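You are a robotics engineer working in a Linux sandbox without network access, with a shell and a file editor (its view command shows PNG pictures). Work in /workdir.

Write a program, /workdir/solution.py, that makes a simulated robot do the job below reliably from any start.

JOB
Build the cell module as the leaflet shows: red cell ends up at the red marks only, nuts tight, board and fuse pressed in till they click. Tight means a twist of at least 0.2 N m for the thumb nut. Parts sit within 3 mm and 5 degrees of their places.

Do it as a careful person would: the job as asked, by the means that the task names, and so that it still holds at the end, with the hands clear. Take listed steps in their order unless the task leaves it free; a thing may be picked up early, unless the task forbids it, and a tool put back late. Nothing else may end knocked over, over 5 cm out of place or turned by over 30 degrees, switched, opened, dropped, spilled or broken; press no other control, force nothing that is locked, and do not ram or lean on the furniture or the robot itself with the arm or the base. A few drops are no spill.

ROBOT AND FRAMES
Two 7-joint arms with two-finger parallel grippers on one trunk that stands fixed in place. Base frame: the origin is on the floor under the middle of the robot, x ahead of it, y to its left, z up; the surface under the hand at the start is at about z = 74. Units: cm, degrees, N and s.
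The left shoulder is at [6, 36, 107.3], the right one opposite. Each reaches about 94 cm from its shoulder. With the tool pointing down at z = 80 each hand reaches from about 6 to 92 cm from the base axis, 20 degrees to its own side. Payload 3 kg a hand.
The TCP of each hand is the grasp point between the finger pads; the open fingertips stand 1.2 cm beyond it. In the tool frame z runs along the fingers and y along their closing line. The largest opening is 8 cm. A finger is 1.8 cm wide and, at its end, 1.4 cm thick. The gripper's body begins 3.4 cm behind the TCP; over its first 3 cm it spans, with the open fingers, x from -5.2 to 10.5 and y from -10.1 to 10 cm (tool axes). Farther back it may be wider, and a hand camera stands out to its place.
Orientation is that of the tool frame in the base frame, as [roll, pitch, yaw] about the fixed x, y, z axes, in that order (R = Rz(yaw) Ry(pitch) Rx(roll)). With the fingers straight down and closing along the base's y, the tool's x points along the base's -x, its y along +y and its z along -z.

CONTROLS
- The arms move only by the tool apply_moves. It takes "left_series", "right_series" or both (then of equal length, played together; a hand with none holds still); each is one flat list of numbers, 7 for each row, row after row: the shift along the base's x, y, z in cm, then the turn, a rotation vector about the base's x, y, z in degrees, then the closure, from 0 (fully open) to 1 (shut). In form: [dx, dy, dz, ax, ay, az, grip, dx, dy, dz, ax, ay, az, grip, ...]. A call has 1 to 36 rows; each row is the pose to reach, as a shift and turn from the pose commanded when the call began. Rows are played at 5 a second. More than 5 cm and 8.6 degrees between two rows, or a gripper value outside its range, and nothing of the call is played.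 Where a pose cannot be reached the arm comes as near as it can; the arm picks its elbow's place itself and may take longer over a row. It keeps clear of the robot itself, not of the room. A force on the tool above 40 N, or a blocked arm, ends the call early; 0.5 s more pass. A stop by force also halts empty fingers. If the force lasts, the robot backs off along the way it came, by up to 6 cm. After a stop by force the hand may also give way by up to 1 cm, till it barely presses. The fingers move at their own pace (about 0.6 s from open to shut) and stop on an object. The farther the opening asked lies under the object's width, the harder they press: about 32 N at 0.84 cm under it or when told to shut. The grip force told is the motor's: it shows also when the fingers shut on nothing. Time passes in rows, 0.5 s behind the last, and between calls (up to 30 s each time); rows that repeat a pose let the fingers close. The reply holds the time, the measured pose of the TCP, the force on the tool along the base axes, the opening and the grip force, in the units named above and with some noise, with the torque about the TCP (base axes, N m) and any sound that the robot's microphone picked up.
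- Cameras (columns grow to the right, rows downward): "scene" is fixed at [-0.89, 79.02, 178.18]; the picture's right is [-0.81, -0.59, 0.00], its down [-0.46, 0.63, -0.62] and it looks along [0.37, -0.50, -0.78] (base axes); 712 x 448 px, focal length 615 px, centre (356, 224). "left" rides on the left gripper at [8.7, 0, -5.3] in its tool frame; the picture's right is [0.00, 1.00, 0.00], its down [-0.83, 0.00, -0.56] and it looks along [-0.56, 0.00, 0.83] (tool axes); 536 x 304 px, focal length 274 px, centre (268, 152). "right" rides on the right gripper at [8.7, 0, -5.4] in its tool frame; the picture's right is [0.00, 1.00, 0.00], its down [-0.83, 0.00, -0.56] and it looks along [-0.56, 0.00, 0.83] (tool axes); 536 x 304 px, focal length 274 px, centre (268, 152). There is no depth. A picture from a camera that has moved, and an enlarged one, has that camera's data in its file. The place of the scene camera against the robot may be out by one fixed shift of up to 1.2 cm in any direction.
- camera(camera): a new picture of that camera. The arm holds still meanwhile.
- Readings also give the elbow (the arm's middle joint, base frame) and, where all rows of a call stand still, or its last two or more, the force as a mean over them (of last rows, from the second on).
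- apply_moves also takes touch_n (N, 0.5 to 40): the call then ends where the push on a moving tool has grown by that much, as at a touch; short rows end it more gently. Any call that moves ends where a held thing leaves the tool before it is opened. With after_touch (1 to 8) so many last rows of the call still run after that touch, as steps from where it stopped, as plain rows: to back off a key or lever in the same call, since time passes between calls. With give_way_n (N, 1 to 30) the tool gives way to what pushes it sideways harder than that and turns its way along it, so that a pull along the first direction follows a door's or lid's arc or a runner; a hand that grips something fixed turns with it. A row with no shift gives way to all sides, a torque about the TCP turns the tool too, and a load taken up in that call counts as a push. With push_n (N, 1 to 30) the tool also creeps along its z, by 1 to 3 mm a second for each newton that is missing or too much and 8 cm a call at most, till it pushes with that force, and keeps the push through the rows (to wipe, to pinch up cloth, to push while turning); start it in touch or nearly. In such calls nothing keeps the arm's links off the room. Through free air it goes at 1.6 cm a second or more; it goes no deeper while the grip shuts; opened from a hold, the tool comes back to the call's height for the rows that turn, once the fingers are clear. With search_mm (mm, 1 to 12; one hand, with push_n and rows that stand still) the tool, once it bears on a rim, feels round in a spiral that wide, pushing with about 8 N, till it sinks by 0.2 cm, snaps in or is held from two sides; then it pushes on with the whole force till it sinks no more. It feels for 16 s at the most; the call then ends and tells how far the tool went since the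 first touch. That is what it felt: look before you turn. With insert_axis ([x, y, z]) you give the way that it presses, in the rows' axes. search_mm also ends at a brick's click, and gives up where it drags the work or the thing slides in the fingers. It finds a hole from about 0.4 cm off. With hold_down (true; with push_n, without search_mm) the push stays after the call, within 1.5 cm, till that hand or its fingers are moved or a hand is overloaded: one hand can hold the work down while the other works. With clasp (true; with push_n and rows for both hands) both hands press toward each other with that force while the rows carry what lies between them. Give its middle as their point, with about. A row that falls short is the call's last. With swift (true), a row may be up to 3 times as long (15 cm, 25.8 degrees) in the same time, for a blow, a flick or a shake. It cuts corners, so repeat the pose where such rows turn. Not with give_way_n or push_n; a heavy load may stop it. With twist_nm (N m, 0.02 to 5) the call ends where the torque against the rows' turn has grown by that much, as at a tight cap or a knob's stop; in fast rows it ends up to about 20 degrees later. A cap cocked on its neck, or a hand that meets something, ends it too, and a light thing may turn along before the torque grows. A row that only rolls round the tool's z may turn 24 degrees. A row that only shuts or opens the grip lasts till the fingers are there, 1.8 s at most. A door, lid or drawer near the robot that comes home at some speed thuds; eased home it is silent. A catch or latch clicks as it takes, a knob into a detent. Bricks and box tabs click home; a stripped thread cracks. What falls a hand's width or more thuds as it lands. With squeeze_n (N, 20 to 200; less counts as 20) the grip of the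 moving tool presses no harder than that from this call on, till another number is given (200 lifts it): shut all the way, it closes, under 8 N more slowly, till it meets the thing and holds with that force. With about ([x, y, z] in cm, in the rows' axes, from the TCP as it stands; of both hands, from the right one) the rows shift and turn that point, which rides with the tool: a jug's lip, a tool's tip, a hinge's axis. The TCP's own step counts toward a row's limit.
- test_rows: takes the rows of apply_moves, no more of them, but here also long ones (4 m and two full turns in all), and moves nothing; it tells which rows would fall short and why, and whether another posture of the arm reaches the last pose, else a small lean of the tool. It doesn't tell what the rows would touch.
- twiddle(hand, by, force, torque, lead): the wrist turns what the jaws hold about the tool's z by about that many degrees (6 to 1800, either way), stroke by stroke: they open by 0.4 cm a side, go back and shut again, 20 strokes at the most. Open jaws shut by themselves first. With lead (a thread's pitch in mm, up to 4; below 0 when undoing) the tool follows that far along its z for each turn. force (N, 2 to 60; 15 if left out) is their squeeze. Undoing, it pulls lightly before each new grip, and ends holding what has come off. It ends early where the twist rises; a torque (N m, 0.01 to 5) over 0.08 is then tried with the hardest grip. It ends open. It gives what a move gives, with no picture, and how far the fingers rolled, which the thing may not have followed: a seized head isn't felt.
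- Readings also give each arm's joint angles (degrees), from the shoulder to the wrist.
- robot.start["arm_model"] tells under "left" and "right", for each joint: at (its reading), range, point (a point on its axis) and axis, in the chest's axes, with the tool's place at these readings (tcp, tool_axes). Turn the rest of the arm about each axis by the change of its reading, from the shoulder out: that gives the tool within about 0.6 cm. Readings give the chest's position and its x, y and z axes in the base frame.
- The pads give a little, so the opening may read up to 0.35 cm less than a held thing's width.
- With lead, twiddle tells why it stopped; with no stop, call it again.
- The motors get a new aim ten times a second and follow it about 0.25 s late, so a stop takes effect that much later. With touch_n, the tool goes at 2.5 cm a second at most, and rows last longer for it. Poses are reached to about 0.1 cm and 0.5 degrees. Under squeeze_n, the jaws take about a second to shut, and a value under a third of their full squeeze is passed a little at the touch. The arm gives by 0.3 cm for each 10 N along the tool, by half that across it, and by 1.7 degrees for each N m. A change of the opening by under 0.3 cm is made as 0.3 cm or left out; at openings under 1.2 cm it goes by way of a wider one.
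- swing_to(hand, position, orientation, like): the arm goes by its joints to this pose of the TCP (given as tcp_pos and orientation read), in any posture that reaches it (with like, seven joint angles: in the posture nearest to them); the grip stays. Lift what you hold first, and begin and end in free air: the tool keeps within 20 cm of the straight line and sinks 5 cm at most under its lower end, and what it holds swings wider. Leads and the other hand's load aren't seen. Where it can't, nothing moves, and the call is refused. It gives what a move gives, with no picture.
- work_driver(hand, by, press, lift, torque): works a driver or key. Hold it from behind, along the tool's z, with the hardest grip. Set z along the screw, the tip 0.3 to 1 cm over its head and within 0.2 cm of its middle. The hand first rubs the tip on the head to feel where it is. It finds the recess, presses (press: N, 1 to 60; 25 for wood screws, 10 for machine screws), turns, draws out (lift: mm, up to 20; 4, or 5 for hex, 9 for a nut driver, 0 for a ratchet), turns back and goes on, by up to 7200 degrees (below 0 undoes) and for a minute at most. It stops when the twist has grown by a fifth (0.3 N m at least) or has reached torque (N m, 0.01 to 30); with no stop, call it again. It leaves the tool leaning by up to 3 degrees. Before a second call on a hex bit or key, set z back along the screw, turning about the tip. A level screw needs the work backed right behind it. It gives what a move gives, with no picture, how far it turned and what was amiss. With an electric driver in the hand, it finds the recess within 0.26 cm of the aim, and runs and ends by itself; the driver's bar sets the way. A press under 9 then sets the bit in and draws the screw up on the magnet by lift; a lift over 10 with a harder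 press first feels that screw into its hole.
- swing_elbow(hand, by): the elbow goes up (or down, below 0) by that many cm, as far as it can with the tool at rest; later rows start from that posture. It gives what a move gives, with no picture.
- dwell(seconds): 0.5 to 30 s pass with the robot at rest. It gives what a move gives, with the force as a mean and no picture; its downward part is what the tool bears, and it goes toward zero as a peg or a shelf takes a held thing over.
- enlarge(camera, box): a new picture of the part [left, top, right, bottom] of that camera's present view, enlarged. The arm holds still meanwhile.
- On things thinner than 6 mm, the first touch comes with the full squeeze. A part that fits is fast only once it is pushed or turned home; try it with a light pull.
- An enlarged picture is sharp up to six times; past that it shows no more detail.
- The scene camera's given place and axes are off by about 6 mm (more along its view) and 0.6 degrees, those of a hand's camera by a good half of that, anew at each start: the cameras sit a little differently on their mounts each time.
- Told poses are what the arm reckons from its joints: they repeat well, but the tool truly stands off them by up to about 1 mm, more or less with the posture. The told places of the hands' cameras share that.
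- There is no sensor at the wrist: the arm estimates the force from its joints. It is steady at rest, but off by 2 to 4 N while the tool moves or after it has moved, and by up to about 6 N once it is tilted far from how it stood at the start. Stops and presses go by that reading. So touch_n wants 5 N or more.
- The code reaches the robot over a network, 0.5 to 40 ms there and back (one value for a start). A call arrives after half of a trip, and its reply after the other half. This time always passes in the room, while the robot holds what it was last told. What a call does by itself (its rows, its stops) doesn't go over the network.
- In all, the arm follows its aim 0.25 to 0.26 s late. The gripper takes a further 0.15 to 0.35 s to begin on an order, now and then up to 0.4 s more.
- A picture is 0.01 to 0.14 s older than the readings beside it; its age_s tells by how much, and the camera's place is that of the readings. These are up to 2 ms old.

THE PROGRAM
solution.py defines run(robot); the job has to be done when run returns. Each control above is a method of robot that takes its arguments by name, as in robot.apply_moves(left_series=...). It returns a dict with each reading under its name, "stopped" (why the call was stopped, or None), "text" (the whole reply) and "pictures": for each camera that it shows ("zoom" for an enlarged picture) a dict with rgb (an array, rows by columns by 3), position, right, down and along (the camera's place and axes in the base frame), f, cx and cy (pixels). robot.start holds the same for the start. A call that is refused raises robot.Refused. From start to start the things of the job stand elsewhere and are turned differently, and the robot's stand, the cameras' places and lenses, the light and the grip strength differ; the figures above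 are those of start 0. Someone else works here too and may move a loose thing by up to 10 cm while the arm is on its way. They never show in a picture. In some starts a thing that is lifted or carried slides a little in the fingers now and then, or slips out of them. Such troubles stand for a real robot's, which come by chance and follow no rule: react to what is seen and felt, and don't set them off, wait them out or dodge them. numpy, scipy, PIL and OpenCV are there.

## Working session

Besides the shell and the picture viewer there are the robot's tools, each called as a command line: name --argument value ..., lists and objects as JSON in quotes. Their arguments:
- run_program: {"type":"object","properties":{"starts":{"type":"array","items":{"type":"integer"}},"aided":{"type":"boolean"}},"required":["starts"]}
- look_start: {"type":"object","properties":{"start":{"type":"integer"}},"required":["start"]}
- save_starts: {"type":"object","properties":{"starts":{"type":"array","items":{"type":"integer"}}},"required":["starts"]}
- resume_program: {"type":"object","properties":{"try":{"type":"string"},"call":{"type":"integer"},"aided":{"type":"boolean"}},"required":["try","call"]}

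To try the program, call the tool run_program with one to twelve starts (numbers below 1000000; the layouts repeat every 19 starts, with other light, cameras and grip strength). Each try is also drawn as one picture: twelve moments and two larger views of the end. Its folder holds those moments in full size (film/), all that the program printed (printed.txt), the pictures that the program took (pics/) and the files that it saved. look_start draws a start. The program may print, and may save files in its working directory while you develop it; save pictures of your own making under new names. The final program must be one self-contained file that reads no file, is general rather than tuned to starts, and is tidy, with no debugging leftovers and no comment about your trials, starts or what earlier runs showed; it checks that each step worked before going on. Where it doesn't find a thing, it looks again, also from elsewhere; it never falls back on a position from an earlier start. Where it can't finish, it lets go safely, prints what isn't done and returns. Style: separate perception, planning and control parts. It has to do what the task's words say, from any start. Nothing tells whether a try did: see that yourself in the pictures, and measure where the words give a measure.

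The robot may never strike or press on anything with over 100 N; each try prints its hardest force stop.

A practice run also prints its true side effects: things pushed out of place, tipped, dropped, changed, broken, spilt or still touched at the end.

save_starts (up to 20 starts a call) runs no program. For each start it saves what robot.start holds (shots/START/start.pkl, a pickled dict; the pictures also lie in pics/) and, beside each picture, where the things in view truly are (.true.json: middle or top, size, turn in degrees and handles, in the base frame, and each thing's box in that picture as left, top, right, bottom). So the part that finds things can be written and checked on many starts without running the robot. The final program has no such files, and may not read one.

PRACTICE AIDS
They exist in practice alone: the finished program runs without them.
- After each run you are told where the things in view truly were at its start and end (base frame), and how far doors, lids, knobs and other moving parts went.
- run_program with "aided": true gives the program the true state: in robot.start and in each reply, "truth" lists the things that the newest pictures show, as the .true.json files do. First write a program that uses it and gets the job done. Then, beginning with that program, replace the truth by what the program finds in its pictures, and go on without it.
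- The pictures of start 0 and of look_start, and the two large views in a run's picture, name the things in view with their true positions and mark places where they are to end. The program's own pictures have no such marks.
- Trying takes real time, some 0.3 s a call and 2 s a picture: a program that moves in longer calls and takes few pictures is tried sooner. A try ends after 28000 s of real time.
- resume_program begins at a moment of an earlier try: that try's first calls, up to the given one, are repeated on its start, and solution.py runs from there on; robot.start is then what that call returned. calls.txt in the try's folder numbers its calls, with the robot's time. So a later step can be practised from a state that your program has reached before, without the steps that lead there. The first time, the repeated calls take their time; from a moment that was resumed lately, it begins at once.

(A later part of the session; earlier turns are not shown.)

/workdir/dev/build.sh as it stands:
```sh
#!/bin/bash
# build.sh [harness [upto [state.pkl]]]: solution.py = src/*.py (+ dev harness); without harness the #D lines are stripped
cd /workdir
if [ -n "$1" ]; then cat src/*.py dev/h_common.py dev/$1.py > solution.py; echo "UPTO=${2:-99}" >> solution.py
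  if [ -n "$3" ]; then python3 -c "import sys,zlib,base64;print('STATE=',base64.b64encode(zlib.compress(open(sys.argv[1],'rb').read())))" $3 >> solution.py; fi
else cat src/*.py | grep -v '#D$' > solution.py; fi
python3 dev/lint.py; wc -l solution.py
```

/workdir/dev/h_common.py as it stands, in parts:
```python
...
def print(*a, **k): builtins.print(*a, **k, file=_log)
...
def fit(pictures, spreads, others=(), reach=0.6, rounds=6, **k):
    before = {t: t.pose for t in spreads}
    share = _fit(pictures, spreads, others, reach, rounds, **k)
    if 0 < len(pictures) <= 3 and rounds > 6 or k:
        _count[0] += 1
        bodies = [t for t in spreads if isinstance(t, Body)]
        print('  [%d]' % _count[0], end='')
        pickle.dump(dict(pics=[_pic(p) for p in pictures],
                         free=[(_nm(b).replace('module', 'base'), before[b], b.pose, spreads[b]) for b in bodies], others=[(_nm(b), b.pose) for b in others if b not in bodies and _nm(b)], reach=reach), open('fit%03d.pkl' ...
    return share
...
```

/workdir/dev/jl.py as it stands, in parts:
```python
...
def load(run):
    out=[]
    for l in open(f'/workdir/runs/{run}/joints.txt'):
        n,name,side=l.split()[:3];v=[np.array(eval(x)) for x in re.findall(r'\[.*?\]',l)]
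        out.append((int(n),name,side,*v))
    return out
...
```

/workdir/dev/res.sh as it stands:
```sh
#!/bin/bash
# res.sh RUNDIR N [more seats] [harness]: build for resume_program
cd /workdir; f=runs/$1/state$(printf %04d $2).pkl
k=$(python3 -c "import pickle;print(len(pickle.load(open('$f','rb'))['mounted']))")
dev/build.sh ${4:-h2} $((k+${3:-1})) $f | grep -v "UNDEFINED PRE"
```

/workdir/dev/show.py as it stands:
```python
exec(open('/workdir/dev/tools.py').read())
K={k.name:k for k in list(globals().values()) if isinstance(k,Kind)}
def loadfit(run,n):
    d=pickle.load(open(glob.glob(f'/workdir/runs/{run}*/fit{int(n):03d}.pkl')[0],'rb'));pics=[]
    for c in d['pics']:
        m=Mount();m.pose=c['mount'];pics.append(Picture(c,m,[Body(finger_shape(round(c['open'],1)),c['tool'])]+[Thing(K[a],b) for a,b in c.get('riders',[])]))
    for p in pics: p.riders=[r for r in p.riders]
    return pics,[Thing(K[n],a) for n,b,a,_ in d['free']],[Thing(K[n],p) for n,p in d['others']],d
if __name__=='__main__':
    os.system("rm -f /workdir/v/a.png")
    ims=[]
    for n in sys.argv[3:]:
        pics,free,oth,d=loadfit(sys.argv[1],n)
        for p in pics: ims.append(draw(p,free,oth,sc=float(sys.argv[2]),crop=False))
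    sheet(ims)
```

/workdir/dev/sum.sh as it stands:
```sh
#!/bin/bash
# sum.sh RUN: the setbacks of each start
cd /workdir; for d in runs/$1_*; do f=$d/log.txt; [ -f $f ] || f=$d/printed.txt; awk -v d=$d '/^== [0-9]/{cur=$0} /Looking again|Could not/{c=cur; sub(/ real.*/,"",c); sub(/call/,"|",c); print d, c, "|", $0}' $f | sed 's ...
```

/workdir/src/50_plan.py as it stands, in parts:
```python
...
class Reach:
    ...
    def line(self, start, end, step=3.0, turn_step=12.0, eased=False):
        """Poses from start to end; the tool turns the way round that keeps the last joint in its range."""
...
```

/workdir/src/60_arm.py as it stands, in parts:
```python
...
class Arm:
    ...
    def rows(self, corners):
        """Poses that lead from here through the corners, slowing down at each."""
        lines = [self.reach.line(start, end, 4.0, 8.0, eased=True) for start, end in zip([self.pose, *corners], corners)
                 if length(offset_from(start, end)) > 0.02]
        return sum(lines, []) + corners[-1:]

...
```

```bash
cd /workdir; grep -h -B3 -A8 "room round" runs/072_start10{00,10}/log.txt runs/070_start6[02]/log.txt | grep -v "shares\|loose\|astray" | cut -c1-210; dev/res.sh 072_start1010 792
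```

```text
== 15  clamp bar call 566 real 449
  strange 0.0  [152]  look clamp bar 1 share 0.98 [0.   0.02 0.04] [ 59.13 -58.    74.02] 0 [0.69 0.69 0.78]
   call 575 apply_moves STOP stopped in row 4 (right hand): touch | sound None
Looking again for the room round the clamp bar.
== recover 1 call 575
  [153]  inspect 2 0.96 short strip [ 0.02  0.04 -0.09 -1.01 -0.09  0.1 ]
  [154]  inspect 2 0.94 long strip [ 0.    0.04 -0.03  0.89  0.06  0.06]
== 15  clamp bar call 609 real 482
  strange 0.0  [155]  look clamp bar 1 share 0.93 [ 0.06 -0.05 -0.  ] [ 64.37 -60.55  73.98] 0 [0.73 0.73 0.84]
   call 618 apply_moves STOP stopped in row 1 (right hand): the held thing left the tool; the commanded pose is now the measured one | sound None
--
== 13  blue strip call 422 real 340
  strange 0.0  [142]  look short strip 1 share 0.58 [-0.    0.03 -0.  ] [ 33.59 -44.43  74.02] 0 [0.71]
   call 433 apply_moves STOP stopped in row 3 (right hand): touch | sound None
Looking again for the room round the short strip.
== recover 1 call 433
== 13  blue strip call 458 real 372
  strange 0.0  [143]  look short strip 1 share 0.59 [-0.02  0.06  0.  ] [ 35.44 -53.31  74.02] 0 [0.69]
  gripped right 2.66 [0.  0.  1.9] 0 [2.8 0.  0.  0.  0.  0.  0.  0. ] [-0.01 -0.    0.03]
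  [144]  place base 2 0.91 [ 0.1   0.03 -0.   -0.    0.    0.05]
  [145]  hold 0.89 [-0.07 -0.    0.03] [ 0.04 -0.59 -0.14]
--
== 16  first nut call 576 real 585
  strange 0.0  [130]  look nut 1 share 0.87 [-0.18 -0.07  0.01] [37.46 -7.63 73.96] 0 [0.93]
   call 585 apply_moves STOP stopped in row 3 (right hand): touch | sound None
Looking again for the room round the nut.
== recover 1 call 585
   unwind right [8.2, -0.1, -25.3, 112.1, -0.1, 68.0, -17.4]
  [131]  inspect 2 0.89 clamp bar [ 0.01 -0.   -0.06 -0.41  0.41 -0.12]
== 16  first nut call 617 real 627
  strange 0.0  [132]  look nut 1 share 0.86 [-0.21  0.    0.01] [ 37.46 -12.67  73.96] 0 [0.93]
  gripped right 2.45 [0.  0.  1.4] None [ 2.5 45.   0.   0.   0.   0.   0.   0. ] [-0.01  0.01 -0.02]
--
== 13  blue strip call 368 real 338
  strange 0.0  [102]  look short strip 1 share 0.55 [-0.06 -0.03 -0.  ] [ 52.6  -31.47  73.99] 0 [0.69]
   call 379 apply_moves STOP stopped in row 4 (right hand): touch | sound None
Looking again for the room round the short strip.
== recover 1 call 379
== 13  blue strip call 404 real 415
  strange 0.0  [103]  look short strip 1 share 0.57 [-0.1  -0.04 -0.02] [ 53.66 -37.7   73.98] 0 [0.69]
  gripped right 2.66 [0.  0.  1.9] 0 [2.8 0.  0.  0.  0.  0.  0.  0. ] [-0.01 -0.02  0.05]
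  [104]  place base 2 0.98 [-0.02 -0.01 -0.    0.    0.   -0.01]
  [105]  hold 0.89 [-0.05 -0.01  0.05] [-0.03 -0.82  0.02]
2604 solution.py
```

resume_program --try "072_start1010" --call 792 --aided true

```text
start 1010: the program ran to its end; ended at 1545 s after 88 calls; force stops 0; side effects: none; picture: runs/073_start1010/film.png
truly, at the start (base frame, cm): battery base middle [50.6, -13.8, 79.4], turned 83.0 degrees; battery cell middle [47.5, 14.0, 77.9], turned 90.0 degrees; battery cell middle [37.5, 10.0, 77.9], turned 137.0 degrees; battery cell middle [59.9, 12.2, 75.0], turned 92.0 degrees; battery cell middle [42.5, 14.0, 77.9], turned -129.0 degrees; battery cell middle [31.2, 19.1, 77.5], turned -4.0 degrees; battery cell middle [47.5, 6.0, 77.9], turned -35.0 degrees; battery cell middle [42.5, 6.0, 77.9], turned 12.0 degrees; battery cell middle [42.5, 27.0, 77.5], turned -7.0 degrees; battery cell middle [37.5, 6.0, 77.9], turned 106.0 degrees; battery cell middle [51.1, 1.1, 77.5], turned -9.0 degrees; battery cell middle [42.5, 10.0, 77.9], turned -160.0 degrees; battery cell middle [37.5, 14.0, 77.9], turned -113.0 degrees; battery cell middle [47.5, 18.0, 77.9], turned -66.0 degrees; long contact strip middle [34.6, -24.9, 74.7], turned -122.0 degrees; short contact strip middle [33.6, -44.4, 74.7], turned -105.0 degrees
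truly, at the end (base frame, cm): battery base middle [50.5, -13.9, 79.4], turned 83.0 degrees; battery cell middle [48.8, -11.2, 78.2], turned 55.0 degrees; battery cell middle [47.9, -18.6, 78.2], turned -151.0 degrees; battery cell middle [48.3, -16.1, 78.2], turned -42.0 degrees; battery cell middle [51.5, -21.6, 78.2], turned 5.0 degrees; battery cell middle [47.6, -21.1, 78.2], turned 13.0 degrees; battery cell middle [49.2, -8.8, 78.2], turned -168.0 degrees; battery cell middle [48.5, -13.7, 78.2], turned -89.0 degrees; long contact strip middle [52.4, -14.2, 81.9], turned 83.0 degrees; short contact strip middle [48.4, -14.9, 81.8], turned -98.0 degrees; clamp bar middle [50.4, -14.0, 83.6], turned 82.0 degrees; thumb nut middle [49.2, -24.0, 84.2], turned -68.0 degrees; thumb nut middle [51.8, -3.8, 84.1], turned 110.0 degrees; protection board middle [50.2, -16.0, 84.4], turned 83.0 degrees; fuse middle [51.2, -8.5, 85.1], turned 83.0 degrees; fuse block middle [55.0, -49.0, 74.8], turned -90.0 degrees
END call 880 real 81 recoveries 0 []
```

```bash
cd /workdir; cut -c1-200 runs/073_start1010/log.txt | tail -30; python3 dev/show2.py 0.6 071_start1009:362,363,366,369 2>&1 | tail -3; ls runs/071_start1009/pics | awk -F_ '$1>350 && $1<540' | grep png | tr '\n' ' '; cat dev/show2.py
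```

```text
== 19  fuse call 792 real 0
  strange 0.0  [1]  look fuse 3 share 0.85 [-0.07  0.03  0.  ] [ 51.38 -38.97  74.46] 91 [0.26]
  gripped right 2.83 [0.  0.  1.1] 0 [  2.9 -90.    0.    0.   -0.    0.    0.    0.3] [-0.05  0.07 -0.04]
  [2]  hold 0.74 [-0.05  0.01 -0.03] [-0.05  1.56  0.08]
  strange 0.0  put down False -0.0007380061046120545
== 19  fuse call 818 real 23
  strange 0.0  [3]  look fuse 3 share 0.82 [ 0.03  0.03 -0.05] [ 36.03 -19.97  74.38] 90 [0.23]
   call 834 test: left hand would fall short: row 2, 3, 4, 5 (row 2: the arm would meet the other arm; short by 0.8 cm and 9.0 degrees; another posture of the arm reaches the last pose)
   call 835 test: left hand would fall short: row 3, 4, 5 (row 3: the arm would meet the other arm; short by 1.1 cm and 12.0 degrees; another posture of the arm reaches the last pose)
   call 836 test: left hand would fall short: row 2, 3, 4, 5, 6, 7, 8 (row 2: the arm would meet the other arm; short by 3.6 cm and 7.0 degrees; another posture of the arm reaches the last pose)
   unwind left [7.4, 0.1, -24.4, 111.9, -0.1, 68.1, -16.9]
  gripped left 2.83 [0.  0.  1.8] 2 [ 2.9  0.  50.   0.   0.   0.   0.   0. ] [-0.01 -0.02 -0.01]
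  [4]  place clamp bar 2 0.75 [-0.01 -0.01 -0.03 -0.    0.02 -0.15]
  [5]  hold 0.96 [ 0.17  0.01 -0.03] [-0.02  0.46 -0.01]
   call 859 apply_moves STOP stopped in row 5 (left hand): touch | sound None
  seat True 0.52 [0.9, -1.4, 1.9] [-0.03  0.03]
   call 860 apply_moves STOP  | sound snap
   push 18.0 True [51.34 -7.38 86.44] [0.6, 0.6, 16.0] 
   unwind left [-99.8, 30.7, 95.8, 110.0, -31.4, 76.0, 5.3]
  [6]  inspect 2 0.65 nut [ 0.07 -0.11 -0.11  0.43 -0.47  0.52]
  [7]  inspect 2 0.81 nut [ 0.06 -0.09 -0.14  0.64  0.39  0.07]
  [8]  inspect 2 0.44 board [-0.06 -0.07 -0.06  0.65 -0.2  -0.21]
  [9]  inspect 2 0.82 fuse [-0.04  0.07 -0.08  1.18 -1.2   0.75]
                    ~~~~~~~^^^^^^^
  File "<string>", line 4, in loadfit
IndexError: list index out of range
351_left.png 352_zoom.png 361_zoom.png 362_zoom.png 365_zoom.png 372_zoom.png 376_left.png 377_zoom.png 386_zoom.png 387_zoom.png 391_zoom.png 397_zoom.png 402_left.png 403_zoom.png 406_zoom.png 409_zoom.png 425_left.png 428_left.png 431_left.png 436_right.png 439_right.png 442_right.png 449_zoom.png 452_zoom.png 455_zoom.png 464_zoom.png 475_left.png 476_zoom.png 479_zoom.png 482_zoom.png 492_zoom.png 493_left.png 504_right.png 505_zoom.png 515_zoom.png 516_zoom.png 519_zoom.png 525_zoom.png 532_left.png 533_zoom.png 536_zoom.png 539_zoom.png # show2.py scale RUN:n[,n] ...
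exec(open('/workdir/dev/show.py').read().split("if __name__")[0])
os.system("rm -f /workdir/v/a.png");ims=[]
for a in sys.argv[2:]:
    run,ns=a.split(':')
    for n in ns.split(','):
        pics,free,oth,d=loadfit(run,n)
        for p in pics: ims.append(draw(p,free,oth,sc=float(sys.argv[1]),crop=False))
sheet(ims)
```

```bash
cd /workdir; cat > solution.py <<'E'
import numpy as np
def run(robot):
    r=robot.start
    print(r['time_s'],r['left_tcp_pos'],r['left_orientation'],r['left_grip_width'],r.get('stopped'))
    old=None
    for k in range(9):
        p=robot.camera(camera='scene')
        c=[np.round(t.get('centre',t.get('middle')),1).tolist() for t in p['truth'] if 'cell' in str(t.get('name',t))]
        print(k,[x for x in c if not old or x not in old]);old=c
        robot.dwell(seconds=0.5)
E
```

```text
(no output)
```

resume_program --try "071_start1009" --call 377 --aided true

```text
start 1009: the program ran to its end; ended at 565 s after 18 calls; force stops 0; side effects: pack cell3 on the floor; picture: runs/074_start1009/film.png
truly, at the start (base frame, cm): battery base middle [51.4, -8.0, 79.4], turned -101.0 degrees; battery cell middle [41.4, 29.4, 77.5], turned -93.0 degrees; battery cell middle [42.5, 15.0, 77.9], turned 137.0 degrees; battery cell middle [64.1, 13.7, 75.0], turned -93.0 degrees; battery cell middle [47.5, 19.0, 77.9], turned -129.0 degrees; battery cell middle [36.0, 18.7, 77.5], turned -23.0 degrees; battery cell middle [52.5, 11.0, 77.9], turned -35.0 degrees; battery cell middle [47.5, 11.0, 77.9], turned 12.0 degrees; battery cell middle [69.0, 15.5, 77.5], turned 140.0 degrees; battery cell middle [42.5, 11.0, 77.9], turned 106.0 degrees; battery cell middle [63.9, 19.1, 77.5], turned -60.0 degrees; battery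 cell middle [47.5, 15.0, 77.9], turned -160.0 degrees; battery cell middle [42.5, 19.0, 77.9], turned -113.0 degrees; battery cell middle [52.5, 23.0, 77.9], turned -66.0 degrees; long contact strip middle [38.8, -32.7, 74.7], turned 76.0 degrees; short contact strip middle [45.7, -37.0, 74.7], turned 91.0 degrees
truly, at the end (base frame, cm): battery base middle [51.4, -8.0, 79.4], turned -101.0 degrees; battery cell middle [49.9, -5.3, 78.2], turned -119.0 degrees; battery cell middle [49.5, -7.7, 78.2], turned 125.0 degrees; battery cell middle [53.8, 79.2, 1.1], turned -176.0 degrees; battery cell middle [50.2, 19.7, 76.4], turned -90.0 degrees; battery cell middle [50.8, -0.4, 78.2], turned -5.0 degrees; battery cell middle [53.3, -8.5, 78.2], turned -46.0 degrees; battery cell middle [48.0, -15.0, 78.2], turned -14.0 degrees; battery cell middle [52.8, -10.9, 78.2], turned 97.0 degrees; battery cell middle [48.5, -12.6, 78.2], turned 92.0 degrees; battery cell middle [49.0, -10.1, 78.2], turned -86.0 degrees; battery cell middle [52.3, -13.3, 78.2], turned 174.0 degrees; battery cell middle [44.9, 17.0, 76.3], turned -90.0 degrees; battery cell middle [50.5, -2.9, 78.2], turned -92.0 degrees; long contact strip middle [38.8, -32.7, 74.7], turned 76.0 degrees; short contact strip middle [45.7, -37.0, 74.7], turned 91.0 degrees
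555.4 [54.93, 31.2, 87.44] [-179.3, 10.9, -155.9] 0.0 stopped in row 12 (left hand): the held thing left the tool; the commanded pose is now the measured one
0 [[49.9, -5.3, 78.2], [49.5, -7.7, 78.2], [56.9, 33.4, 75.1], [50.2, 19.7, 76.4], [50.8, -0.4, 78.2], [53.3, -8.5, 78.2], [48.0, -15.0, 78.2], [52.8, -10.9, 78.2], [48.5, -12.6, 78.2], [49.0, -10.1, 78.2], [52.3, -13.3, 78.2], [44.9, 17.0, 76.3], [50.5, -2.9, 78.2]]
1 [[54.6, 42.7, 75.1]]
2 [[52.9, 79.2, 1.6]]
3 [[53.8, 79.2, 1.1]]
4 []
5 []
6 []
7 []
8 []
```

```bash
cd /workdir; python3 - <<'E'
import sys;sys.path.insert(0,'/workdir/dev');from ed import *
sub('60','''        """Poses that lead from here through the corners, slowing down at each."""
        lines = [self.reach.line(start, end, 4.0, 8.0, eased=True) for''','''        """Poses that lead from here through the corners, slowing down at each. What could roll away is carried slowly."""
        step = 1.3 if self.load and not self.load.kind.symmetry else 4.0
        lines = [self.reach.line(start, end, step, 8.0, eased=True) for''')
E
sed -i "s/if 0 < len(pictures) <= 3 and rounds > 6 or k:/if 0 < len(pictures) <= 3 and rounds > 6 and not k:/" dev/h_common.py; dev/build.sh h2
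```

```text
UNDEFINED PRE in run 2584
2604 solution.py
```

run_program --starts '[67,68,69,70,71,72,73,74,75,76,77,78]' --aided true

```text
start 67: the program ran to its end; ended at 1559 s after 848 calls; force stops 0; side effects: none; picture: runs/075_start67/film.png
truly, at the start (base frame, cm): battery base middle [56.4, 0.8, 79.4], turned -89.0 degrees; battery cell middle [52.5, 29.0, 77.9], turned 90.0 degrees; battery cell middle [42.5, 25.0, 77.9], turned 137.0 degrees; battery cell middle [65.7, 29.8, 77.5], turned -83.0 degrees; battery cell middle [47.5, 29.0, 77.9], turned -129.0 degrees; battery cell middle [42.5, 33.0, 77.9], turned -82.0 degrees; battery cell middle [52.5, 21.0, 77.9], turned -35.0 degrees; battery cell middle [43.0, 5.5, 77.5], turned -69.0 degrees; battery cell middle [59.0, 38.5, 77.5], turned -173.0 degrees; battery cell middle [42.5, 21.0, 77.9], turned 106.0 degrees; battery cell middle [58.2, 15.3, 77.5], turned 56.0 degrees; battery cell middle [47.5, 25.0, 77.9], turned -160.0 degrees; battery cell middle [42.5, 29.0, 77.9], turned -113.0 degrees; battery cell middle [52.5, 33.0, 77.9], turned -66.0 degrees; long contact strip middle [38.3, -32.0, 74.7], turned 86.0 degrees; short contact strip middle [44.5, -10.9, 74.7], turned -90.0 degrees
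truly, at the end (base frame, cm): battery base middle [56.4, 0.7, 79.4], turned -89.0 degrees; battery cell middle [54.6, -6.7, 78.2], turned 62.0 degrees; battery cell middle [54.4, 3.2, 78.2], turned -112.0 degrees; battery cell middle [54.4, 5.6, 78.2], turned -48.0 degrees; battery cell middle [54.5, -1.8, 78.2], turned -67.0 degrees; battery cell middle [54.5, 0.7, 78.2], turned 92.0 degrees; battery cell middle [58.2, 8.2, 78.2], turned 42.0 degrees; battery cell middle [54.6, -4.3, 78.2], turned 170.0 degrees; battery cell middle [54.3, 8.1, 78.2], turned -126.0 degrees; battery cell middle [58.2, 5.8, 78.2], turned -79.0 degrees; long contact strip middle [54.5, 0.7, 81.8], turned -89.0 degrees; short contact strip middle [58.3, 2.0, 81.8], turned -89.0 degrees; clamp bar middle [56.5, 0.8, 83.6], turned -89.0 degrees; thumb nut middle [56.6, -9.5, 84.1], turned -64.0 degrees; thumb nut middle [56.2, 10.9, 84.1], turned 15.0 degrees; protection board middle [56.5, 2.8, 84.4], turned -89.0 degrees
END call 848 real 1523 recoveries 2 []

start 68: the program ran to its end; ended at 1720 s after 945 calls; force stops 0; side effects: none; picture: runs/075_start68/film.png
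truly, at the start (base frame, cm): battery base middle [59.1, -5.3, 79.4], turned -92.0 degrees; battery cell middle [65.4, 29.6, 77.5], turned 48.0 degrees; battery cell middle [47.5, 15.0, 77.9], turned 137.0 degrees; battery cell middle [69.6, 17.1, 75.0], turned 90.0 degrees; battery cell middle [52.5, 19.0, 77.9], turned -129.0 degrees; battery cell middle [54.9, 32.5, 77.5], turned -102.0 degrees; battery cell middle [57.5, 11.0, 77.9], turned -35.0 degrees; battery cell middle [52.5, 11.0, 77.9], turned 12.0 degrees; battery cell middle [73.0, 21.4, 77.5], turned -46.0 degrees; battery cell middle [47.5, 11.0, 77.9], turned 106.0 degrees; battery cell middle [62.5, 11.0, 77.9], turned 153.0 degrees; battery cell middle [52.5, 15.0, 77.9], turned -160.0 degrees; battery cell middle [38.8, 18.3, 77.5], turned 73.0 degrees; battery cell middle [57.5, 23.0, 77.9], turned -66.0 degrees; long contact strip middle [45.4, -22.9, 74.7], turned 52.0 degrees; short contact strip middle [46.4, -42.1, 74.7], turned 91.0 degrees
truly, at the end (base frame, cm): battery base middle [59.2, -5.5, 79.4], turned -91.0 degrees; battery cell middle [57.3, -3.0, 78.2], turned 16.0 degrees; battery cell middle [61.2, 1.9, 78.2], turned -153.0 degrees; battery cell middle [57.3, -0.6, 78.2], turned -145.0 degrees; battery cell middle [57.2, -10.5, 78.2], turned -51.0 degrees; battery cell middle [57.4, 1.9, 78.2], turned 11.0 degrees; battery cell middle [57.2, -7.9, 78.2], turned 137.0 degrees; battery cell middle [57.2, -5.5, 78.2], turned -176.0 degrees; battery cell middle [57.1, -12.9, 78.2], turned 56.0 degrees; battery cell middle [61.2, -0.6, 78.2], turned -82.0 degrees; long contact strip middle [57.3, -5.5, 81.9], turned -91.0 degrees; short contact strip middle [61.2, -4.3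, 81.8], turned 89.0 degrees; clamp bar middle [59.3, -5.5, 83.6], turned -91.0 degrees; thumb nut middle [59.0, -15.7, 84.1], turned -63.0 degrees; thumb nut middle [59.4, 4.7, 84.2], turned -122.0 degrees; protection board middle [59.3, -3.5, 84.4], turned -91.0 degrees
END call 945 real 1588 recoveries 3 []

start 69: the program ran to its end; ended at 1645 s after 883 calls; force stops 0; side effects: none; picture: runs/075_start69/film.png
truly, at the start (base frame, cm): battery base middle [64.8, -13.6, 79.4], turned -95.0 degrees; battery cell middle [63.3, 14.4, 77.9], turned 87.0 degrees; battery cell middle [53.1, 10.9, 77.9], turned 134.0 degrees; battery cell middle [68.1, 10.2, 77.9], turned -179.0 degrees; battery cell middle [58.3, 14.6, 77.9], turned -132.0 degrees; battery cell middle [52.6, 26.7, 77.5], turned -144.0 degrees; battery cell middle [62.9, 6.4, 77.9], turned -38.0 degrees; battery cell middle [57.9, 6.6, 77.9], turned 9.0 degrees; battery cell middle [73.0, 26.4, 77.5], turned -113.0 degrees; battery cell middle [53.0, 6.9, 77.9], turned 103.0 degrees; battery cell middle [69.8, 0.1, 75.5], turned -150.0 degrees; battery cell middle [58.1, 10.6, 77.9], turned -163.0 degrees; battery cell middle [48.3, 19.5, 77.5], turned -33.0 degrees; battery cell middle [63.5, 18.4, 77.9], turned -69.0 degrees; long contact strip middle [45.2, -42.6, 74.7], turned -81.0 degrees; short contact strip middle [46.3, -24.8, 74.7], turned 134.0 degrees
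truly, at the end (base frame, cm): battery base middle [64.8, -13.6, 79.4], turned -95.0 degrees; battery cell middle [63.0, -11.0, 78.2], turned 68.0 degrees; battery cell middle [66.3, -18.7, 78.2], turned 100.0 degrees; battery cell middle [63.4, -6.0, 78.2], turned 161.0 degrees; battery cell middle [62.4, -18.4, 78.2], turned -57.0 degrees; battery cell middle [62.2, -20.9, 78.2], turned -11.0 degrees; battery cell middle [63.3, -8.6, 78.2], turned 98.0 degrees; battery cell middle [62.9, -13.5, 78.2], turned 178.0 degrees; battery cell middle [62.6, -15.9, 78.2], turned -54.0 degrees; long contact strip middle [62.8, -13.5, 81.8], turned -95.0 degrees; short contact strip middle [66.7, -12.6, 81.8], turned 85.0 degrees; clamp bar middle [64.8, -13.6, 83.6], turned -95.0 degrees; thumb nut middle [65.6, -3.5, 84.1], turned -141.0 degrees; thumb nut middle [63.9, -23.8, 84.1], turned -58.0 degrees; protection board middle [65.0, -11.6, 84.4], turned -95.0 degrees; fuse middle [64.5, -19.2, 85.1], turned -95.0 degrees
END call 883 real 2012 recoveries 1 []

start 70: the program ran to its end; ended at 1549 s after 834 calls; force stops 0; side effects: none; picture: runs/075_start70/film.png
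truly, at the start (base frame, cm): battery base middle [53.3, -3.6, 79.4], turned 2.0 degrees; battery cell middle [49.2, 42.7, 77.5], turned -23.0 degrees; battery cell middle [46.1, 21.9, 77.9], turned 137.0 degrees; battery cell middle [61.1, 21.9, 77.9], turned -176.0 degrees; battery cell middle [51.1, 25.9, 77.9], turned -129.0 degrees; battery cell middle [40.8, 39.8, 77.5], turned 31.0 degrees; battery cell middle [56.1, 17.9, 77.9], turned -35.0 degrees; battery cell middle [51.1, 17.9, 77.9], turned 12.0 degrees; battery cell middle [60.9, 42.0, 77.5], turned -121.0 degrees; battery cell middle [46.1, 17.9, 77.9], turned 106.0 degrees; battery cell middle [67.2, 28.7, 77.5], turned -24.0 degrees; battery cell middle [51.1, 21.9, 77.9], turned -160.0 degrees; battery cell middle [46.1, 25.9, 77.9], turned -113.0 degrees; battery cell middle [56.1, 29.9, 77.9], turned -66.0 degrees; long contact strip middle [40.9, -29.5, 74.7], turned 79.0 degrees; short contact strip middle [48.2, -24.2, 74.7], turned -89.0 degrees
truly, at the end (base frame, cm): battery base middle [53.1, -3.7, 79.4], turned 2.0 degrees; battery cell middle [45.8, -6.0, 78.2], turned -97.0 degrees; battery cell middle [53.0, -1.8, 78.2], turned 94.0 degrees; battery cell middle [60.6, -5.4, 78.2], turned 171.0 degrees; battery cell middle [48.3, -5.9, 78.2], turned -171.0 degrees; battery cell middle [45.7, -2.0, 78.2], turned -27.0 degrees; battery cell middle [58.2, -5.5, 78.2], turned -48.0 degrees; battery cell middle [55.5, -1.6, 78.2], turned -1.0 degrees; battery cell middle [50.6, -1.8, 78.2], turned -148.0 degrees; battery cell middle [48.1, -2.0, 78.2], turned 109.0 degrees; battery cell middle [55.7, -5.6, 78.2], turned -37.0 degrees; battery cell middle [53.2, -5.7, 78.2], turned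 157.0 degrees; battery cell middle [50.7, -5.8, 78.2], turned -155.0 degrees; battery cell middle [58.0, -1.6, 78.2], turned -94.0 degrees; long contact strip middle [53.2, -5.6, 81.8], turned 3.0 degrees; short contact strip middle [51.8, -1.8, 81.8], turned 3.0 degrees
END call 834 real 1451 recoveries 1 []

start 71: the program ran to its end; ended at 1659 s after 897 calls; force stops 0; side effects: none; picture: runs/075_start71/film.png
truly, at the start (base frame, cm): battery base middle [46.4, -4.3, 79.4], turned -86.0 degrees; battery cell middle [49.9, 34.9, 77.5], turned 118.0 degrees; battery cell middle [37.5, 20.0, 77.9], turned 137.0 degrees; battery cell middle [52.5, 20.0, 77.9], turned -176.0 degrees; battery cell middle [42.5, 24.0, 77.9], turned -129.0 degrees; battery cell middle [36.6, 39.7, 77.5], turned -169.0 degrees; battery cell middle [47.5, 16.0, 77.9], turned -35.0 degrees; battery cell middle [34.3, 9.2, 77.5], turned 30.0 degrees; battery cell middle [61.9, 30.5, 77.5], turned -41.0 degrees; battery cell middle [37.5, 16.0, 77.9], turned 106.0 degrees; battery cell middle [60.9, 25.3, 77.5], turned -74.0 degrees; battery cell middle [42.5, 20.0, 77.9], turned -160.0 degrees; battery cell middle [37.5, 24.0, 77.9], turned -113.0 degrees; battery cell middle [47.5, 28.0, 77.9], turned -66.0 degrees; long contact strip middle [32.4, -33.7, 74.7], turned -94.0 degrees; short contact strip middle [41.3, -30.1, 74.7], turned -93.0 degrees
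truly, at the end (base frame, cm): battery base middle [46.3, -4.7, 79.4], turned -88.0 degrees; battery cell middle [44.5, -12.2, 78.2], turned 141.0 degrees; battery cell middle [44.2, 0.2, 78.2], turned -156.0 degrees; battery cell middle [47.9, 2.8, 78.2], turned 117.0 degrees; battery cell middle [44.3, -4.8, 78.2], turned -62.0 degrees; battery cell middle [44.0, 2.6, 78.2], turned 33.0 degrees; battery cell middle [44.3, -2.3, 78.2], turned -84.0 degrees; battery cell middle [44.4, -7.3, 78.2], turned -117.0 degrees; battery cell middle [44.6, -9.8, 78.2], turned 172.0 degrees; long contact strip middle [44.3, -4.8, 81.8], turned -88.0 degrees; short contact strip middle [48.2, -3.4, 81.8], turned -88.0 degrees; clamp bar middle [46.3, -4.7, 83.6], turned -88.0 degrees; thumb nut middle [46.6, -14.9, 84.1], turned -70.0 degrees; thumb nut middle [45.9, 5.5, 84.1], turned -28.0 degrees; protection board middle [46.2, -2.7, 84.4], turned -88.0 degrees; fuse middle [46.6, -10.3, 85.1], turned -88.0 degrees
END call 897 real 1568 recoveries 2 []

start 72: the program ran to its end; ended at 1610 s after 860 calls; force stops 0; side effects: none; picture: runs/075_start72/film.png
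truly, at the start (base frame, cm): battery base middle [52.0, -7.0, 79.4], turned -93.0 degrees; battery cell middle [49.2, 35.6, 77.5], turned -126.0 degrees; battery cell middle [43.8, 18.2, 77.9], turned 137.0 degrees; battery cell middle [58.8, 18.1, 77.9], turned -176.0 degrees; battery cell middle [48.8, 22.1, 77.9], turned -129.0 degrees; battery cell middle [42.7, 36.7, 77.5], turned 174.0 degrees; battery cell middle [53.7, 14.1, 77.9], turned -35.0 degrees; battery cell middle [48.4, 7.6, 75.4], turned 1.0 degrees; battery cell middle [68.5, 25.6, 77.5], turned 126.0 degrees; battery cell middle [43.7, 14.2, 77.9], turned 106.0 degrees; battery cell middle [65.4, 20.3, 77.5], turned 166.0 degrees; battery cell middle [48.8, 18.1, 77.9], turned -160.0 degrees; battery cell middle [34.5, 15.9, 77.5], turned 146.0 degrees; battery cell middle [53.8, 26.1, 77.9], turned -66.0 degrees; long contact strip middle [37.1, -27.3, 74.7], turned 80.0 degrees; short contact strip middle [45.2, -35.3, 74.7], turned -82.0 degrees
truly, at the end (base frame, cm): battery base middle [52.1, -7.0, 79.4], turned -94.0 degrees; battery cell middle [50.3, -4.4, 78.2], turned -173.0 degrees; battery cell middle [50.2, -6.9, 78.2], turned 118.0 degrees; battery cell middle [49.7, -14.3, 78.2], turned 151.0 degrees; battery cell middle [54.5, 0.3, 78.2], turned 15.0 degrees; battery cell middle [50.0, -9.3, 78.2], turned 96.0 degrees; battery cell middle [49.9, -11.8, 78.2], turned 88.0 degrees; battery cell middle [50.6, 0.5, 78.2], turned 148.0 degrees; battery cell middle [50.5, -2.0, 78.2], turned -178.0 degrees; long contact strip middle [50.2, -6.9, 81.9], turned -94.0 degrees; short contact strip middle [54.1, -5.9, 81.8], turned -94.0 degrees; clamp bar middle [52.1, -6.9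, 83.6], turned -94.0 degrees; thumb nut middle [52.7, 3.2, 84.2], turned -40.0 degrees; thumb nut middle [51.4, -17.2, 84.1], turned 13.0 degrees; protection board middle [52.3, -4.9, 84.4], turned -94.0 degrees; fuse middle [51.9, -12.5, 85.1], turned -93.0 degrees
END call 860 real 1536 recoveries 1 []

start 73: the program ran to its end; ended at 1705 s after 909 calls; force stops 0; side effects: none; picture: runs/075_start73/film.png
truly, at the start (base frame, cm): battery base middle [66.4, -16.7, 79.4], turned -87.0 degrees; battery cell middle [62.5, 14.0, 77.9], turned 90.0 degrees; battery cell middle [52.5, 10.0, 77.9], turned 137.0 degrees; battery cell middle [67.5, 10.0, 77.9], turned -176.0 degrees; battery cell middle [57.5, 14.0, 77.9], turned -129.0 degrees; battery cell middle [52.9, 25.4, 77.5], turned 99.0 degrees; battery cell middle [62.5, 6.0, 77.9], turned -35.0 degrees; battery cell middle [61.1, -0.2, 77.5], turned -100.0 degrees; battery cell middle [67.5, 18.0, 77.9], turned 59.0 degrees; battery cell middle [52.5, 6.0, 77.9], turned 106.0 degrees; battery cell middle [68.1, 0.5, 77.5], turned 157.0 degrees; battery cell middle [57.5, 10.0, 77.9], turned -160.0 degrees; battery cell middle [43.4, 3.1, 77.5], turned 102.0 degrees; battery cell middle [62.5, 18.0, 77.9], turned -66.0 degrees; long contact strip middle [44.4, -34.1, 74.7], turned -73.0 degrees; short contact strip middle [51.2, -54.9, 74.7], turned 110.0 degrees
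truly, at the end (base frame, cm): battery base middle [66.3, -16.9, 79.4], turned -88.0 degrees; battery cell middle [64.0, -9.5, 78.2], turned 171.0 degrees; battery cell middle [64.3, -16.9, 78.2], turned -48.0 degrees; battery cell middle [64.4, -19.4, 78.2], turned -105.0 degrees; battery cell middle [68.0, -9.4, 78.2], turned 31.0 degrees; battery cell middle [64.6, -21.8, 78.2], turned 79.0 degrees; battery cell middle [64.6, -24.3, 78.2], turned 174.0 degrees; battery cell middle [64.2, -11.9, 78.2], turned -173.0 degrees; battery cell middle [64.3, -14.4, 78.2], turned 74.0 degrees; long contact strip middle [64.4, -16.9, 81.9], turned -88.0 degrees; short contact strip middle [68.2, -15.5, 81.8], turned 92.0 degrees; clamp bar middle [66.4, -16.9, 83.6], turned -88.0 degrees; thumb nut middle [65.9, -6.7, 84.2], turned -84.0 degrees; thumb nut middle [66.7, -27.0, 84.1], turned -15.0 degrees; protection board middle [66.3, -14.9, 84.4], turned -88.0 degrees; fuse middle [66.7, -22.4, 85.0], turned -88.0 degrees
END call 909 real 1654 recoveries 4 []

start 74: the program ran to its end; ended at 1657 s after 910 calls; force stops 0; side effects: none; picture: runs/075_start74/film.png
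truly, at the start (base frame, cm): battery base middle [55.5, 0.9, 79.4], turned -89.0 degrees; battery cell middle [52.5, 29.0, 77.9], turned 90.0 degrees; battery cell middle [42.5, 25.0, 77.9], turned 137.0 degrees; battery cell middle [57.5, 25.0, 77.9], turned -176.0 degrees; battery cell middle [47.5, 29.0, 77.9], turned -129.0 degrees; battery cell middle [42.5, 33.0, 77.9], turned -82.0 degrees; battery cell middle [52.5, 21.0, 77.9], turned -35.0 degrees; battery cell middle [47.5, 21.0, 77.9], turned 12.0 degrees; battery cell middle [52.3, 39.2, 77.5], turned 83.0 degrees; battery cell middle [42.5, 21.0, 77.9], turned 106.0 degrees; battery cell middle [61.5, 14.3, 75.0], turned -168.0 degrees; battery cell middle [47.5, 25.0, 77.9], turned -160.0 degrees; battery cell middle [36.9, 36.9, 77.5], turned 64.0 degrees; battery cell middle [52.5, 33.0, 77.9], turned -66.0 degrees; long contact strip middle [34.0, -14.8, 74.7], turned -95.0 degrees; short contact strip middle [44.4, -22.1, 74.7], turned -80.0 degrees
truly, at the end (base frame, cm): battery base middle [55.5, 1.0, 79.4], turned -89.0 degrees; battery cell middle [53.6, -1.5, 78.2], turned 60.0 degrees; battery cell middle [53.7, -6.5, 78.2], turned 155.0 degrees; battery cell middle [57.6, -4.0, 78.2], turned -158.0 degrees; battery cell middle [53.4, 5.9, 78.2], turned -49.0 degrees; battery cell middle [53.5, 3.4, 78.2], turned -2.0 degrees; battery cell middle [53.4, 8.4, 78.2], turned 69.0 degrees; battery cell middle [53.6, 0.9, 78.2], turned 92.0 degrees; battery cell middle [57.2, 8.5, 78.2], turned -122.0 degrees; battery cell middle [53.7, -4.1, 78.2], turned 171.0 degrees; long contact strip middle [53.6, 0.9, 81.8], turned -89.0 degrees; short contact strip middle [57.4, 2.2, 81.8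], turned -89.0 degrees; clamp bar middle [55.5, 1.0, 83.6], turned -89.0 degrees; thumb nut middle [55.7, -9.2, 84.1], turned -101.0 degrees; thumb nut middle [55.3, 11.1, 84.1], turned -44.0 degrees; protection board middle [55.5, 3.0, 84.4], turned -89.0 degrees
END call 910 real 1596 recoveries 2 []

start 75: the program ran to its end; ended at 1511 s after 824 calls; force stops 0; side effects: none; picture: runs/075_start75/film.png
truly, at the start (base frame, cm): battery base middle [63.2, -8.7, 79.4], turned -85.0 degrees; battery cell middle [64.3, 18.8, 77.9], turned 91.0 degrees; battery cell middle [54.3, 14.7, 77.9], turned 138.0 degrees; battery cell middle [69.3, 14.9, 77.9], turned -175.0 degrees; battery cell middle [59.3, 18.8, 77.9], turned -128.0 degrees; battery cell middle [46.6, 20.5, 77.5], turned 85.0 degrees; battery cell middle [64.4, 10.8, 77.9], turned -34.0 degrees; battery cell middle [59.1, 4.3, 75.5], turned 177.0 degrees; battery cell middle [82.7, 25.1, 77.5], turned 118.0 degrees; battery cell middle [54.4, 10.7, 77.9], turned 107.0 degrees; battery cell middle [78.7, 16.0, 77.5], turned -112.0 degrees; battery cell middle [59.3, 14.8, 77.9], turned -159.0 degrees; battery cell middle [54.3, 18.7, 77.9], turned -112.0 degrees; battery cell middle [64.2, 22.8, 77.9], turned -65.0 degrees; long contact strip middle [49.0, -30.6, 74.7], turned -173.0 degrees; short contact strip middle [47.5, -42.8, 74.7], turned 92.0 degrees
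truly, at the end (base frame, cm): battery base middle [63.3, -8.9, 79.4], turned -86.0 degrees; battery cell middle [61.6, -11.5, 78.2], turned 66.0 degrees; battery cell middle [61.1, -4.1, 78.2], turned 127.0 degrees; battery cell middle [61.9, -16.4, 78.2], turned 159.0 degrees; battery cell middle [64.9, -3.8, 78.2], turned -139.0 degrees; battery cell middle [60.9, -1.6, 78.2], turned 74.0 degrees; battery cell middle [61.4, -9.0, 78.2], turned 97.0 degrees; battery cell middle [61.8, -14.0, 78.2], turned 175.0 degrees; battery cell middle [61.2, -6.5, 78.2], turned -138.0 degrees; long contact strip middle [61.5, -9.0, 81.8], turned -86.0 degrees; short contact strip middle [65.2, -7.5, 81.8], turned 94.0 degrees; clamp bar middle [63.4, -8.8, 83.6], turned -86.0 degrees; thumb nut middle [64.0, -19.1, 84.1], turned 155.0 degrees; thumb nut middle [62.6, 1.3, 84.1], turned 9.0 degrees; protection board middle [63.2, -6.8, 84.4], turned -86.0 degrees; fuse middle [63.8, -14.4, 85.1], turned -86.0 degrees
END call 824 real 1518 recoveries 0 []

start 76: the program ran to its end; ended at 775 s after 488 calls; force stops 0; side effects: none; picture: runs/075_start76/film.png
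truly, at the start (base frame, cm): battery base middle [49.6, 2.6, 79.4], turned -89.0 degrees; battery cell middle [46.5, 31.2, 77.9], turned 103.0 degrees; battery cell middle [37.7, 25.0, 77.9], turned 150.0 degrees; battery cell middle [52.3, 28.4, 77.9], turned -163.0 degrees; battery cell middle [41.7, 30.0, 77.9], turned -116.0 degrees; battery cell middle [30.2, 31.5, 77.5], turned -127.0 degrees; battery cell middle [48.3, 23.4, 77.9], turned -22.0 degrees; battery cell middle [36.3, 12.3, 77.5], turned -6.0 degrees; battery cell middle [50.5, 36.2, 77.9], turned 72.0 degrees; battery cell middle [38.6, 21.1, 77.9], turned 119.0 degrees; battery cell middle [54.9, 17.2, 75.0], turned -169.0 degrees; battery cell middle [42.6, 26.1, 77.9], turned -147.0 degrees; battery cell middle [36.8, 28.9, 77.9], turned -100.0 degrees; battery cell middle [45.6, 35.1, 77.9], turned -53.0 degrees; long contact strip middle [30.3, -1.7, 74.7], turned -97.0 degrees; short contact strip middle [34.2, -21.5, 74.7], turned -88.0 degrees
truly, at the end (base frame, cm): battery base middle [49.6, 2.6, 79.4], turned -89.0 degrees; battery cell middle [47.7, -4.9, 78.2], turned 59.0 degrees; battery cell middle [37.7, 25.0, 77.9], turned 150.0 degrees; battery cell middle [56.1, 6.7, 75.1], turned -180.0 degrees; battery cell middle [47.6, 7.5, 78.2], turned -145.0 degrees; battery cell middle [47.5, 10.0, 78.2], turned -150.0 degrees; battery cell middle [47.6, 2.5, 78.2], turned -54.0 degrees; battery cell middle [48.4, 42.8, 75.1], turned 38.0 degrees; battery cell middle [47.6, 0.1, 78.2], turned 28.0 degrees; battery cell middle [38.6, 21.1, 77.9], turned 119.0 degrees; battery cell middle [54.9, 17.2, 75.0], turned -169.0 degrees; battery cell middle [47.7, -2.4, 78.2], turned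 -176.0 degrees; battery cell middle [47.6, 5.1, 78.2], turned -129.0 degrees; battery cell middle [51.6, -2.3, 78.2], turned -98.0 degrees; long contact strip middle [30.3, -1.7, 74.7], turned -97.0 degrees; short contact strip middle [34.2, -21.5, 74.7], turned -88.0 degrees
END call 488 real 972 recoveries 10 ['cell 5 of the short row']

start 77: the program ran to its end; ended at 1585 s after 839 calls; force stops 0; side effects: none; picture: runs/075_start77/film.png
truly, at the start (base frame, cm): battery base middle [54.0, 0.0, 79.4], turned 91.0 degrees; battery cell middle [57.5, 29.0, 77.9], turned 90.0 degrees; battery cell middle [47.5, 25.0, 77.9], turned 137.0 degrees; battery cell middle [62.5, 25.0, 77.9], turned -176.0 degrees; battery cell middle [52.5, 29.0, 77.9], turned -129.0 degrees; battery cell middle [59.1, 43.3, 77.5], turned -158.0 degrees; battery cell middle [57.5, 21.0, 77.9], turned -35.0 degrees; battery cell middle [52.5, 21.0, 77.9], turned 12.0 degrees; battery cell middle [53.5, 43.3, 77.5], turned -65.0 degrees; battery cell middle [47.5, 21.0, 77.9], turned 106.0 degrees; battery cell middle [75.6, 25.3, 77.5], turned 111.0 degrees; battery cell middle [52.5, 25.0, 77.9], turned -160.0 degrees; battery cell middle [39.1, 20.3, 77.5], turned 106.0 degrees; battery cell middle [57.5, 33.0, 77.9], turned -66.0 degrees; long contact strip middle [42.2, -10.5, 74.7], turned -109.0 degrees; short contact strip middle [48.1, -30.3, 74.7], turned 67.0 degrees
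truly, at the end (base frame, cm): battery base middle [53.9, -0.3, 79.4], turned 91.0 degrees; battery cell middle [52.0, -5.3, 78.2], turned 107.0 degrees; battery cell middle [51.9, -0.3, 78.2], turned -158.0 degrees; battery cell middle [52.0, -7.7, 78.2], turned 158.0 degrees; battery cell middle [55.7, 4.7, 78.2], turned -49.0 degrees; battery cell middle [55.7, 2.2, 78.2], turned -2.0 degrees; battery cell middle [55.7, 7.2, 78.2], turned -109.0 degrees; battery cell middle [51.9, 2.2, 78.2], turned 90.0 degrees; battery cell middle [52.0, -2.8, 78.2], turned 93.0 degrees; battery cell middle [51.9, 4.6, 78.2], turned -95.0 degrees; long contact strip middle [55.8, -0.3, 81.9], turned 91.0 degrees; short contact strip middle [51.9, -1.6, 81.8], turned 91.0 degrees; clamp bar middle [53.8, -0.4, 83.6], turned 91.0 degrees; thumb nut middle [53.7, 9.9, 84.1], turned -36.0 degrees; thumb nut middle [54.0, -10.5, 84.2], turned -80.0 degrees; protection board middle [53.8, -2.4, 84.4], turned 91.0 degrees
END call 839 real 1572 recoveries 0 []

start 78: the program ran to its end; ended at 1656 s after 883 calls; force stops 0; side effects: none; picture: runs/075_start78/film.png
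truly, at the start (base frame, cm): battery base middle [51.4, -8.0, 79.4], turned -101.0 degrees; battery cell middle [41.4, 29.4, 77.5], turned -93.0 degrees; battery cell middle [42.5, 15.0, 77.9], turned 137.0 degrees; battery cell middle [64.1, 13.7, 75.0], turned -93.0 degrees; battery cell middle [47.5, 19.0, 77.9], turned -129.0 degrees; battery cell middle [36.0, 18.7, 77.5], turned -23.0 degrees; battery cell middle [52.5, 11.0, 77.9], turned -35.0 degrees; battery cell middle [47.5, 11.0, 77.9], turned 12.0 degrees; battery cell middle [69.0, 15.5, 77.5], turned 140.0 degrees; battery cell middle [42.5, 11.0, 77.9], turned 106.0 degrees; battery cell middle [63.9, 19.1, 77.5], turned -60.0 degrees; battery cell middle [47.5, 15.0, 77.9], turned -160.0 degrees; battery cell middle [42.5, 19.0, 77.9], turned -113.0 degrees; battery cell middle [52.5, 23.0, 77.9], turned -66.0 degrees; long contact strip middle [38.8, -32.7, 74.7], turned 76.0 degrees; short contact strip middle [45.7, -37.0, 74.7], turned 91.0 degrees
truly, at the end (base frame, cm): battery base middle [51.2, -8.2, 79.4], turned -103.0 degrees; battery cell middle [51.0, -0.6, 78.2], turned -121.0 degrees; battery cell middle [49.3, -7.8, 78.2], turned 125.0 degrees; battery cell middle [54.8, -1.4, 78.2], turned -90.0 degrees; battery cell middle [52.0, -13.5, 78.2], turned -157.0 degrees; battery cell middle [52.6, -11.1, 78.2], turned -35.0 degrees; battery cell middle [50.4, -3.0, 78.2], turned -47.0 degrees; battery cell middle [48.8, -10.2, 78.2], turned -1.0 degrees; battery cell middle [53.7, -6.2, 78.2], turned 97.0 degrees; battery cell middle [48.2, -12.7, 78.2], turned 93.0 degrees; battery cell middle [49.9, -5.3, 78.2], turned -88.0 degrees; battery cell middle [54.2, -3.8, 78.2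], turned -173.0 degrees; battery cell middle [47.7, -15.1, 78.2], turned -140.0 degrees; battery cell middle [53.1, -8.7, 78.2], turned -94.0 degrees; long contact strip middle [49.4, -7.8, 81.8], turned -103.0 degrees; short contact strip middle [53.4, -7.4, 81.8], turned 77.0 degrees
END call 883 real 1624 recoveries 0 []
```

```bash
cd /workdir; dev/sum.sh 075
```

```text
67 == 9 cell 4 of the short row | 276 | the cell, which slipped out of the fingers. 
67 == 14 orange strip | 444 | the long strip, which slipped out of the fingers. 
68 == 15 clamp bar | 495 | the room round the clamp bar. x3
69 == 19 fuse | 783 | strange 2.7 a thing that was moved. 
70 == 16 first nut | 480 | the nut. 
71 == 16 first nut | 512 | the nut. 
71 == 17 second nut | 591 | the seat of the second nut. 
72 == 18 board | 716 | the board, which slipped out of the fingers. 
73 == 0 cell 7 of the long row | 53 | the cell, which slipped out of the fingers. 
73 == 10 cell 3 of the short row | 340 | the cell, which slipped out of the fingers. 
73 == 18 board | 734 | strange 2.1 a thing that was moved. 
73 == 19 fuse | 792 | the fuse. 
74 == 14 orange strip | 463 | the long strip. 
74 == 19 fuse | 803 | strange 5.7 a thing that was moved. 
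76 == 0 cell 7 of the long row | 57 | the cell, which slipped out of the fingers. 
76 == 2 cell 5 of the long row | 143 | the seat of the cell 5 of the long row. 
76 == 2 cell 5 of the long row | 189 | the cell, which slipped out of the fingers. 
76 == 8 cell 5 of the short row | 368 | the way of the left arm, which was held up. 
76 == 8 cell 5 of the short row | 368 | a way that the robot takes (row 1 steps farther than a row can; nothing moved). 
76 == 8 cell 5 of the short row | 368 | the way of the left arm, which was held up. x6
```

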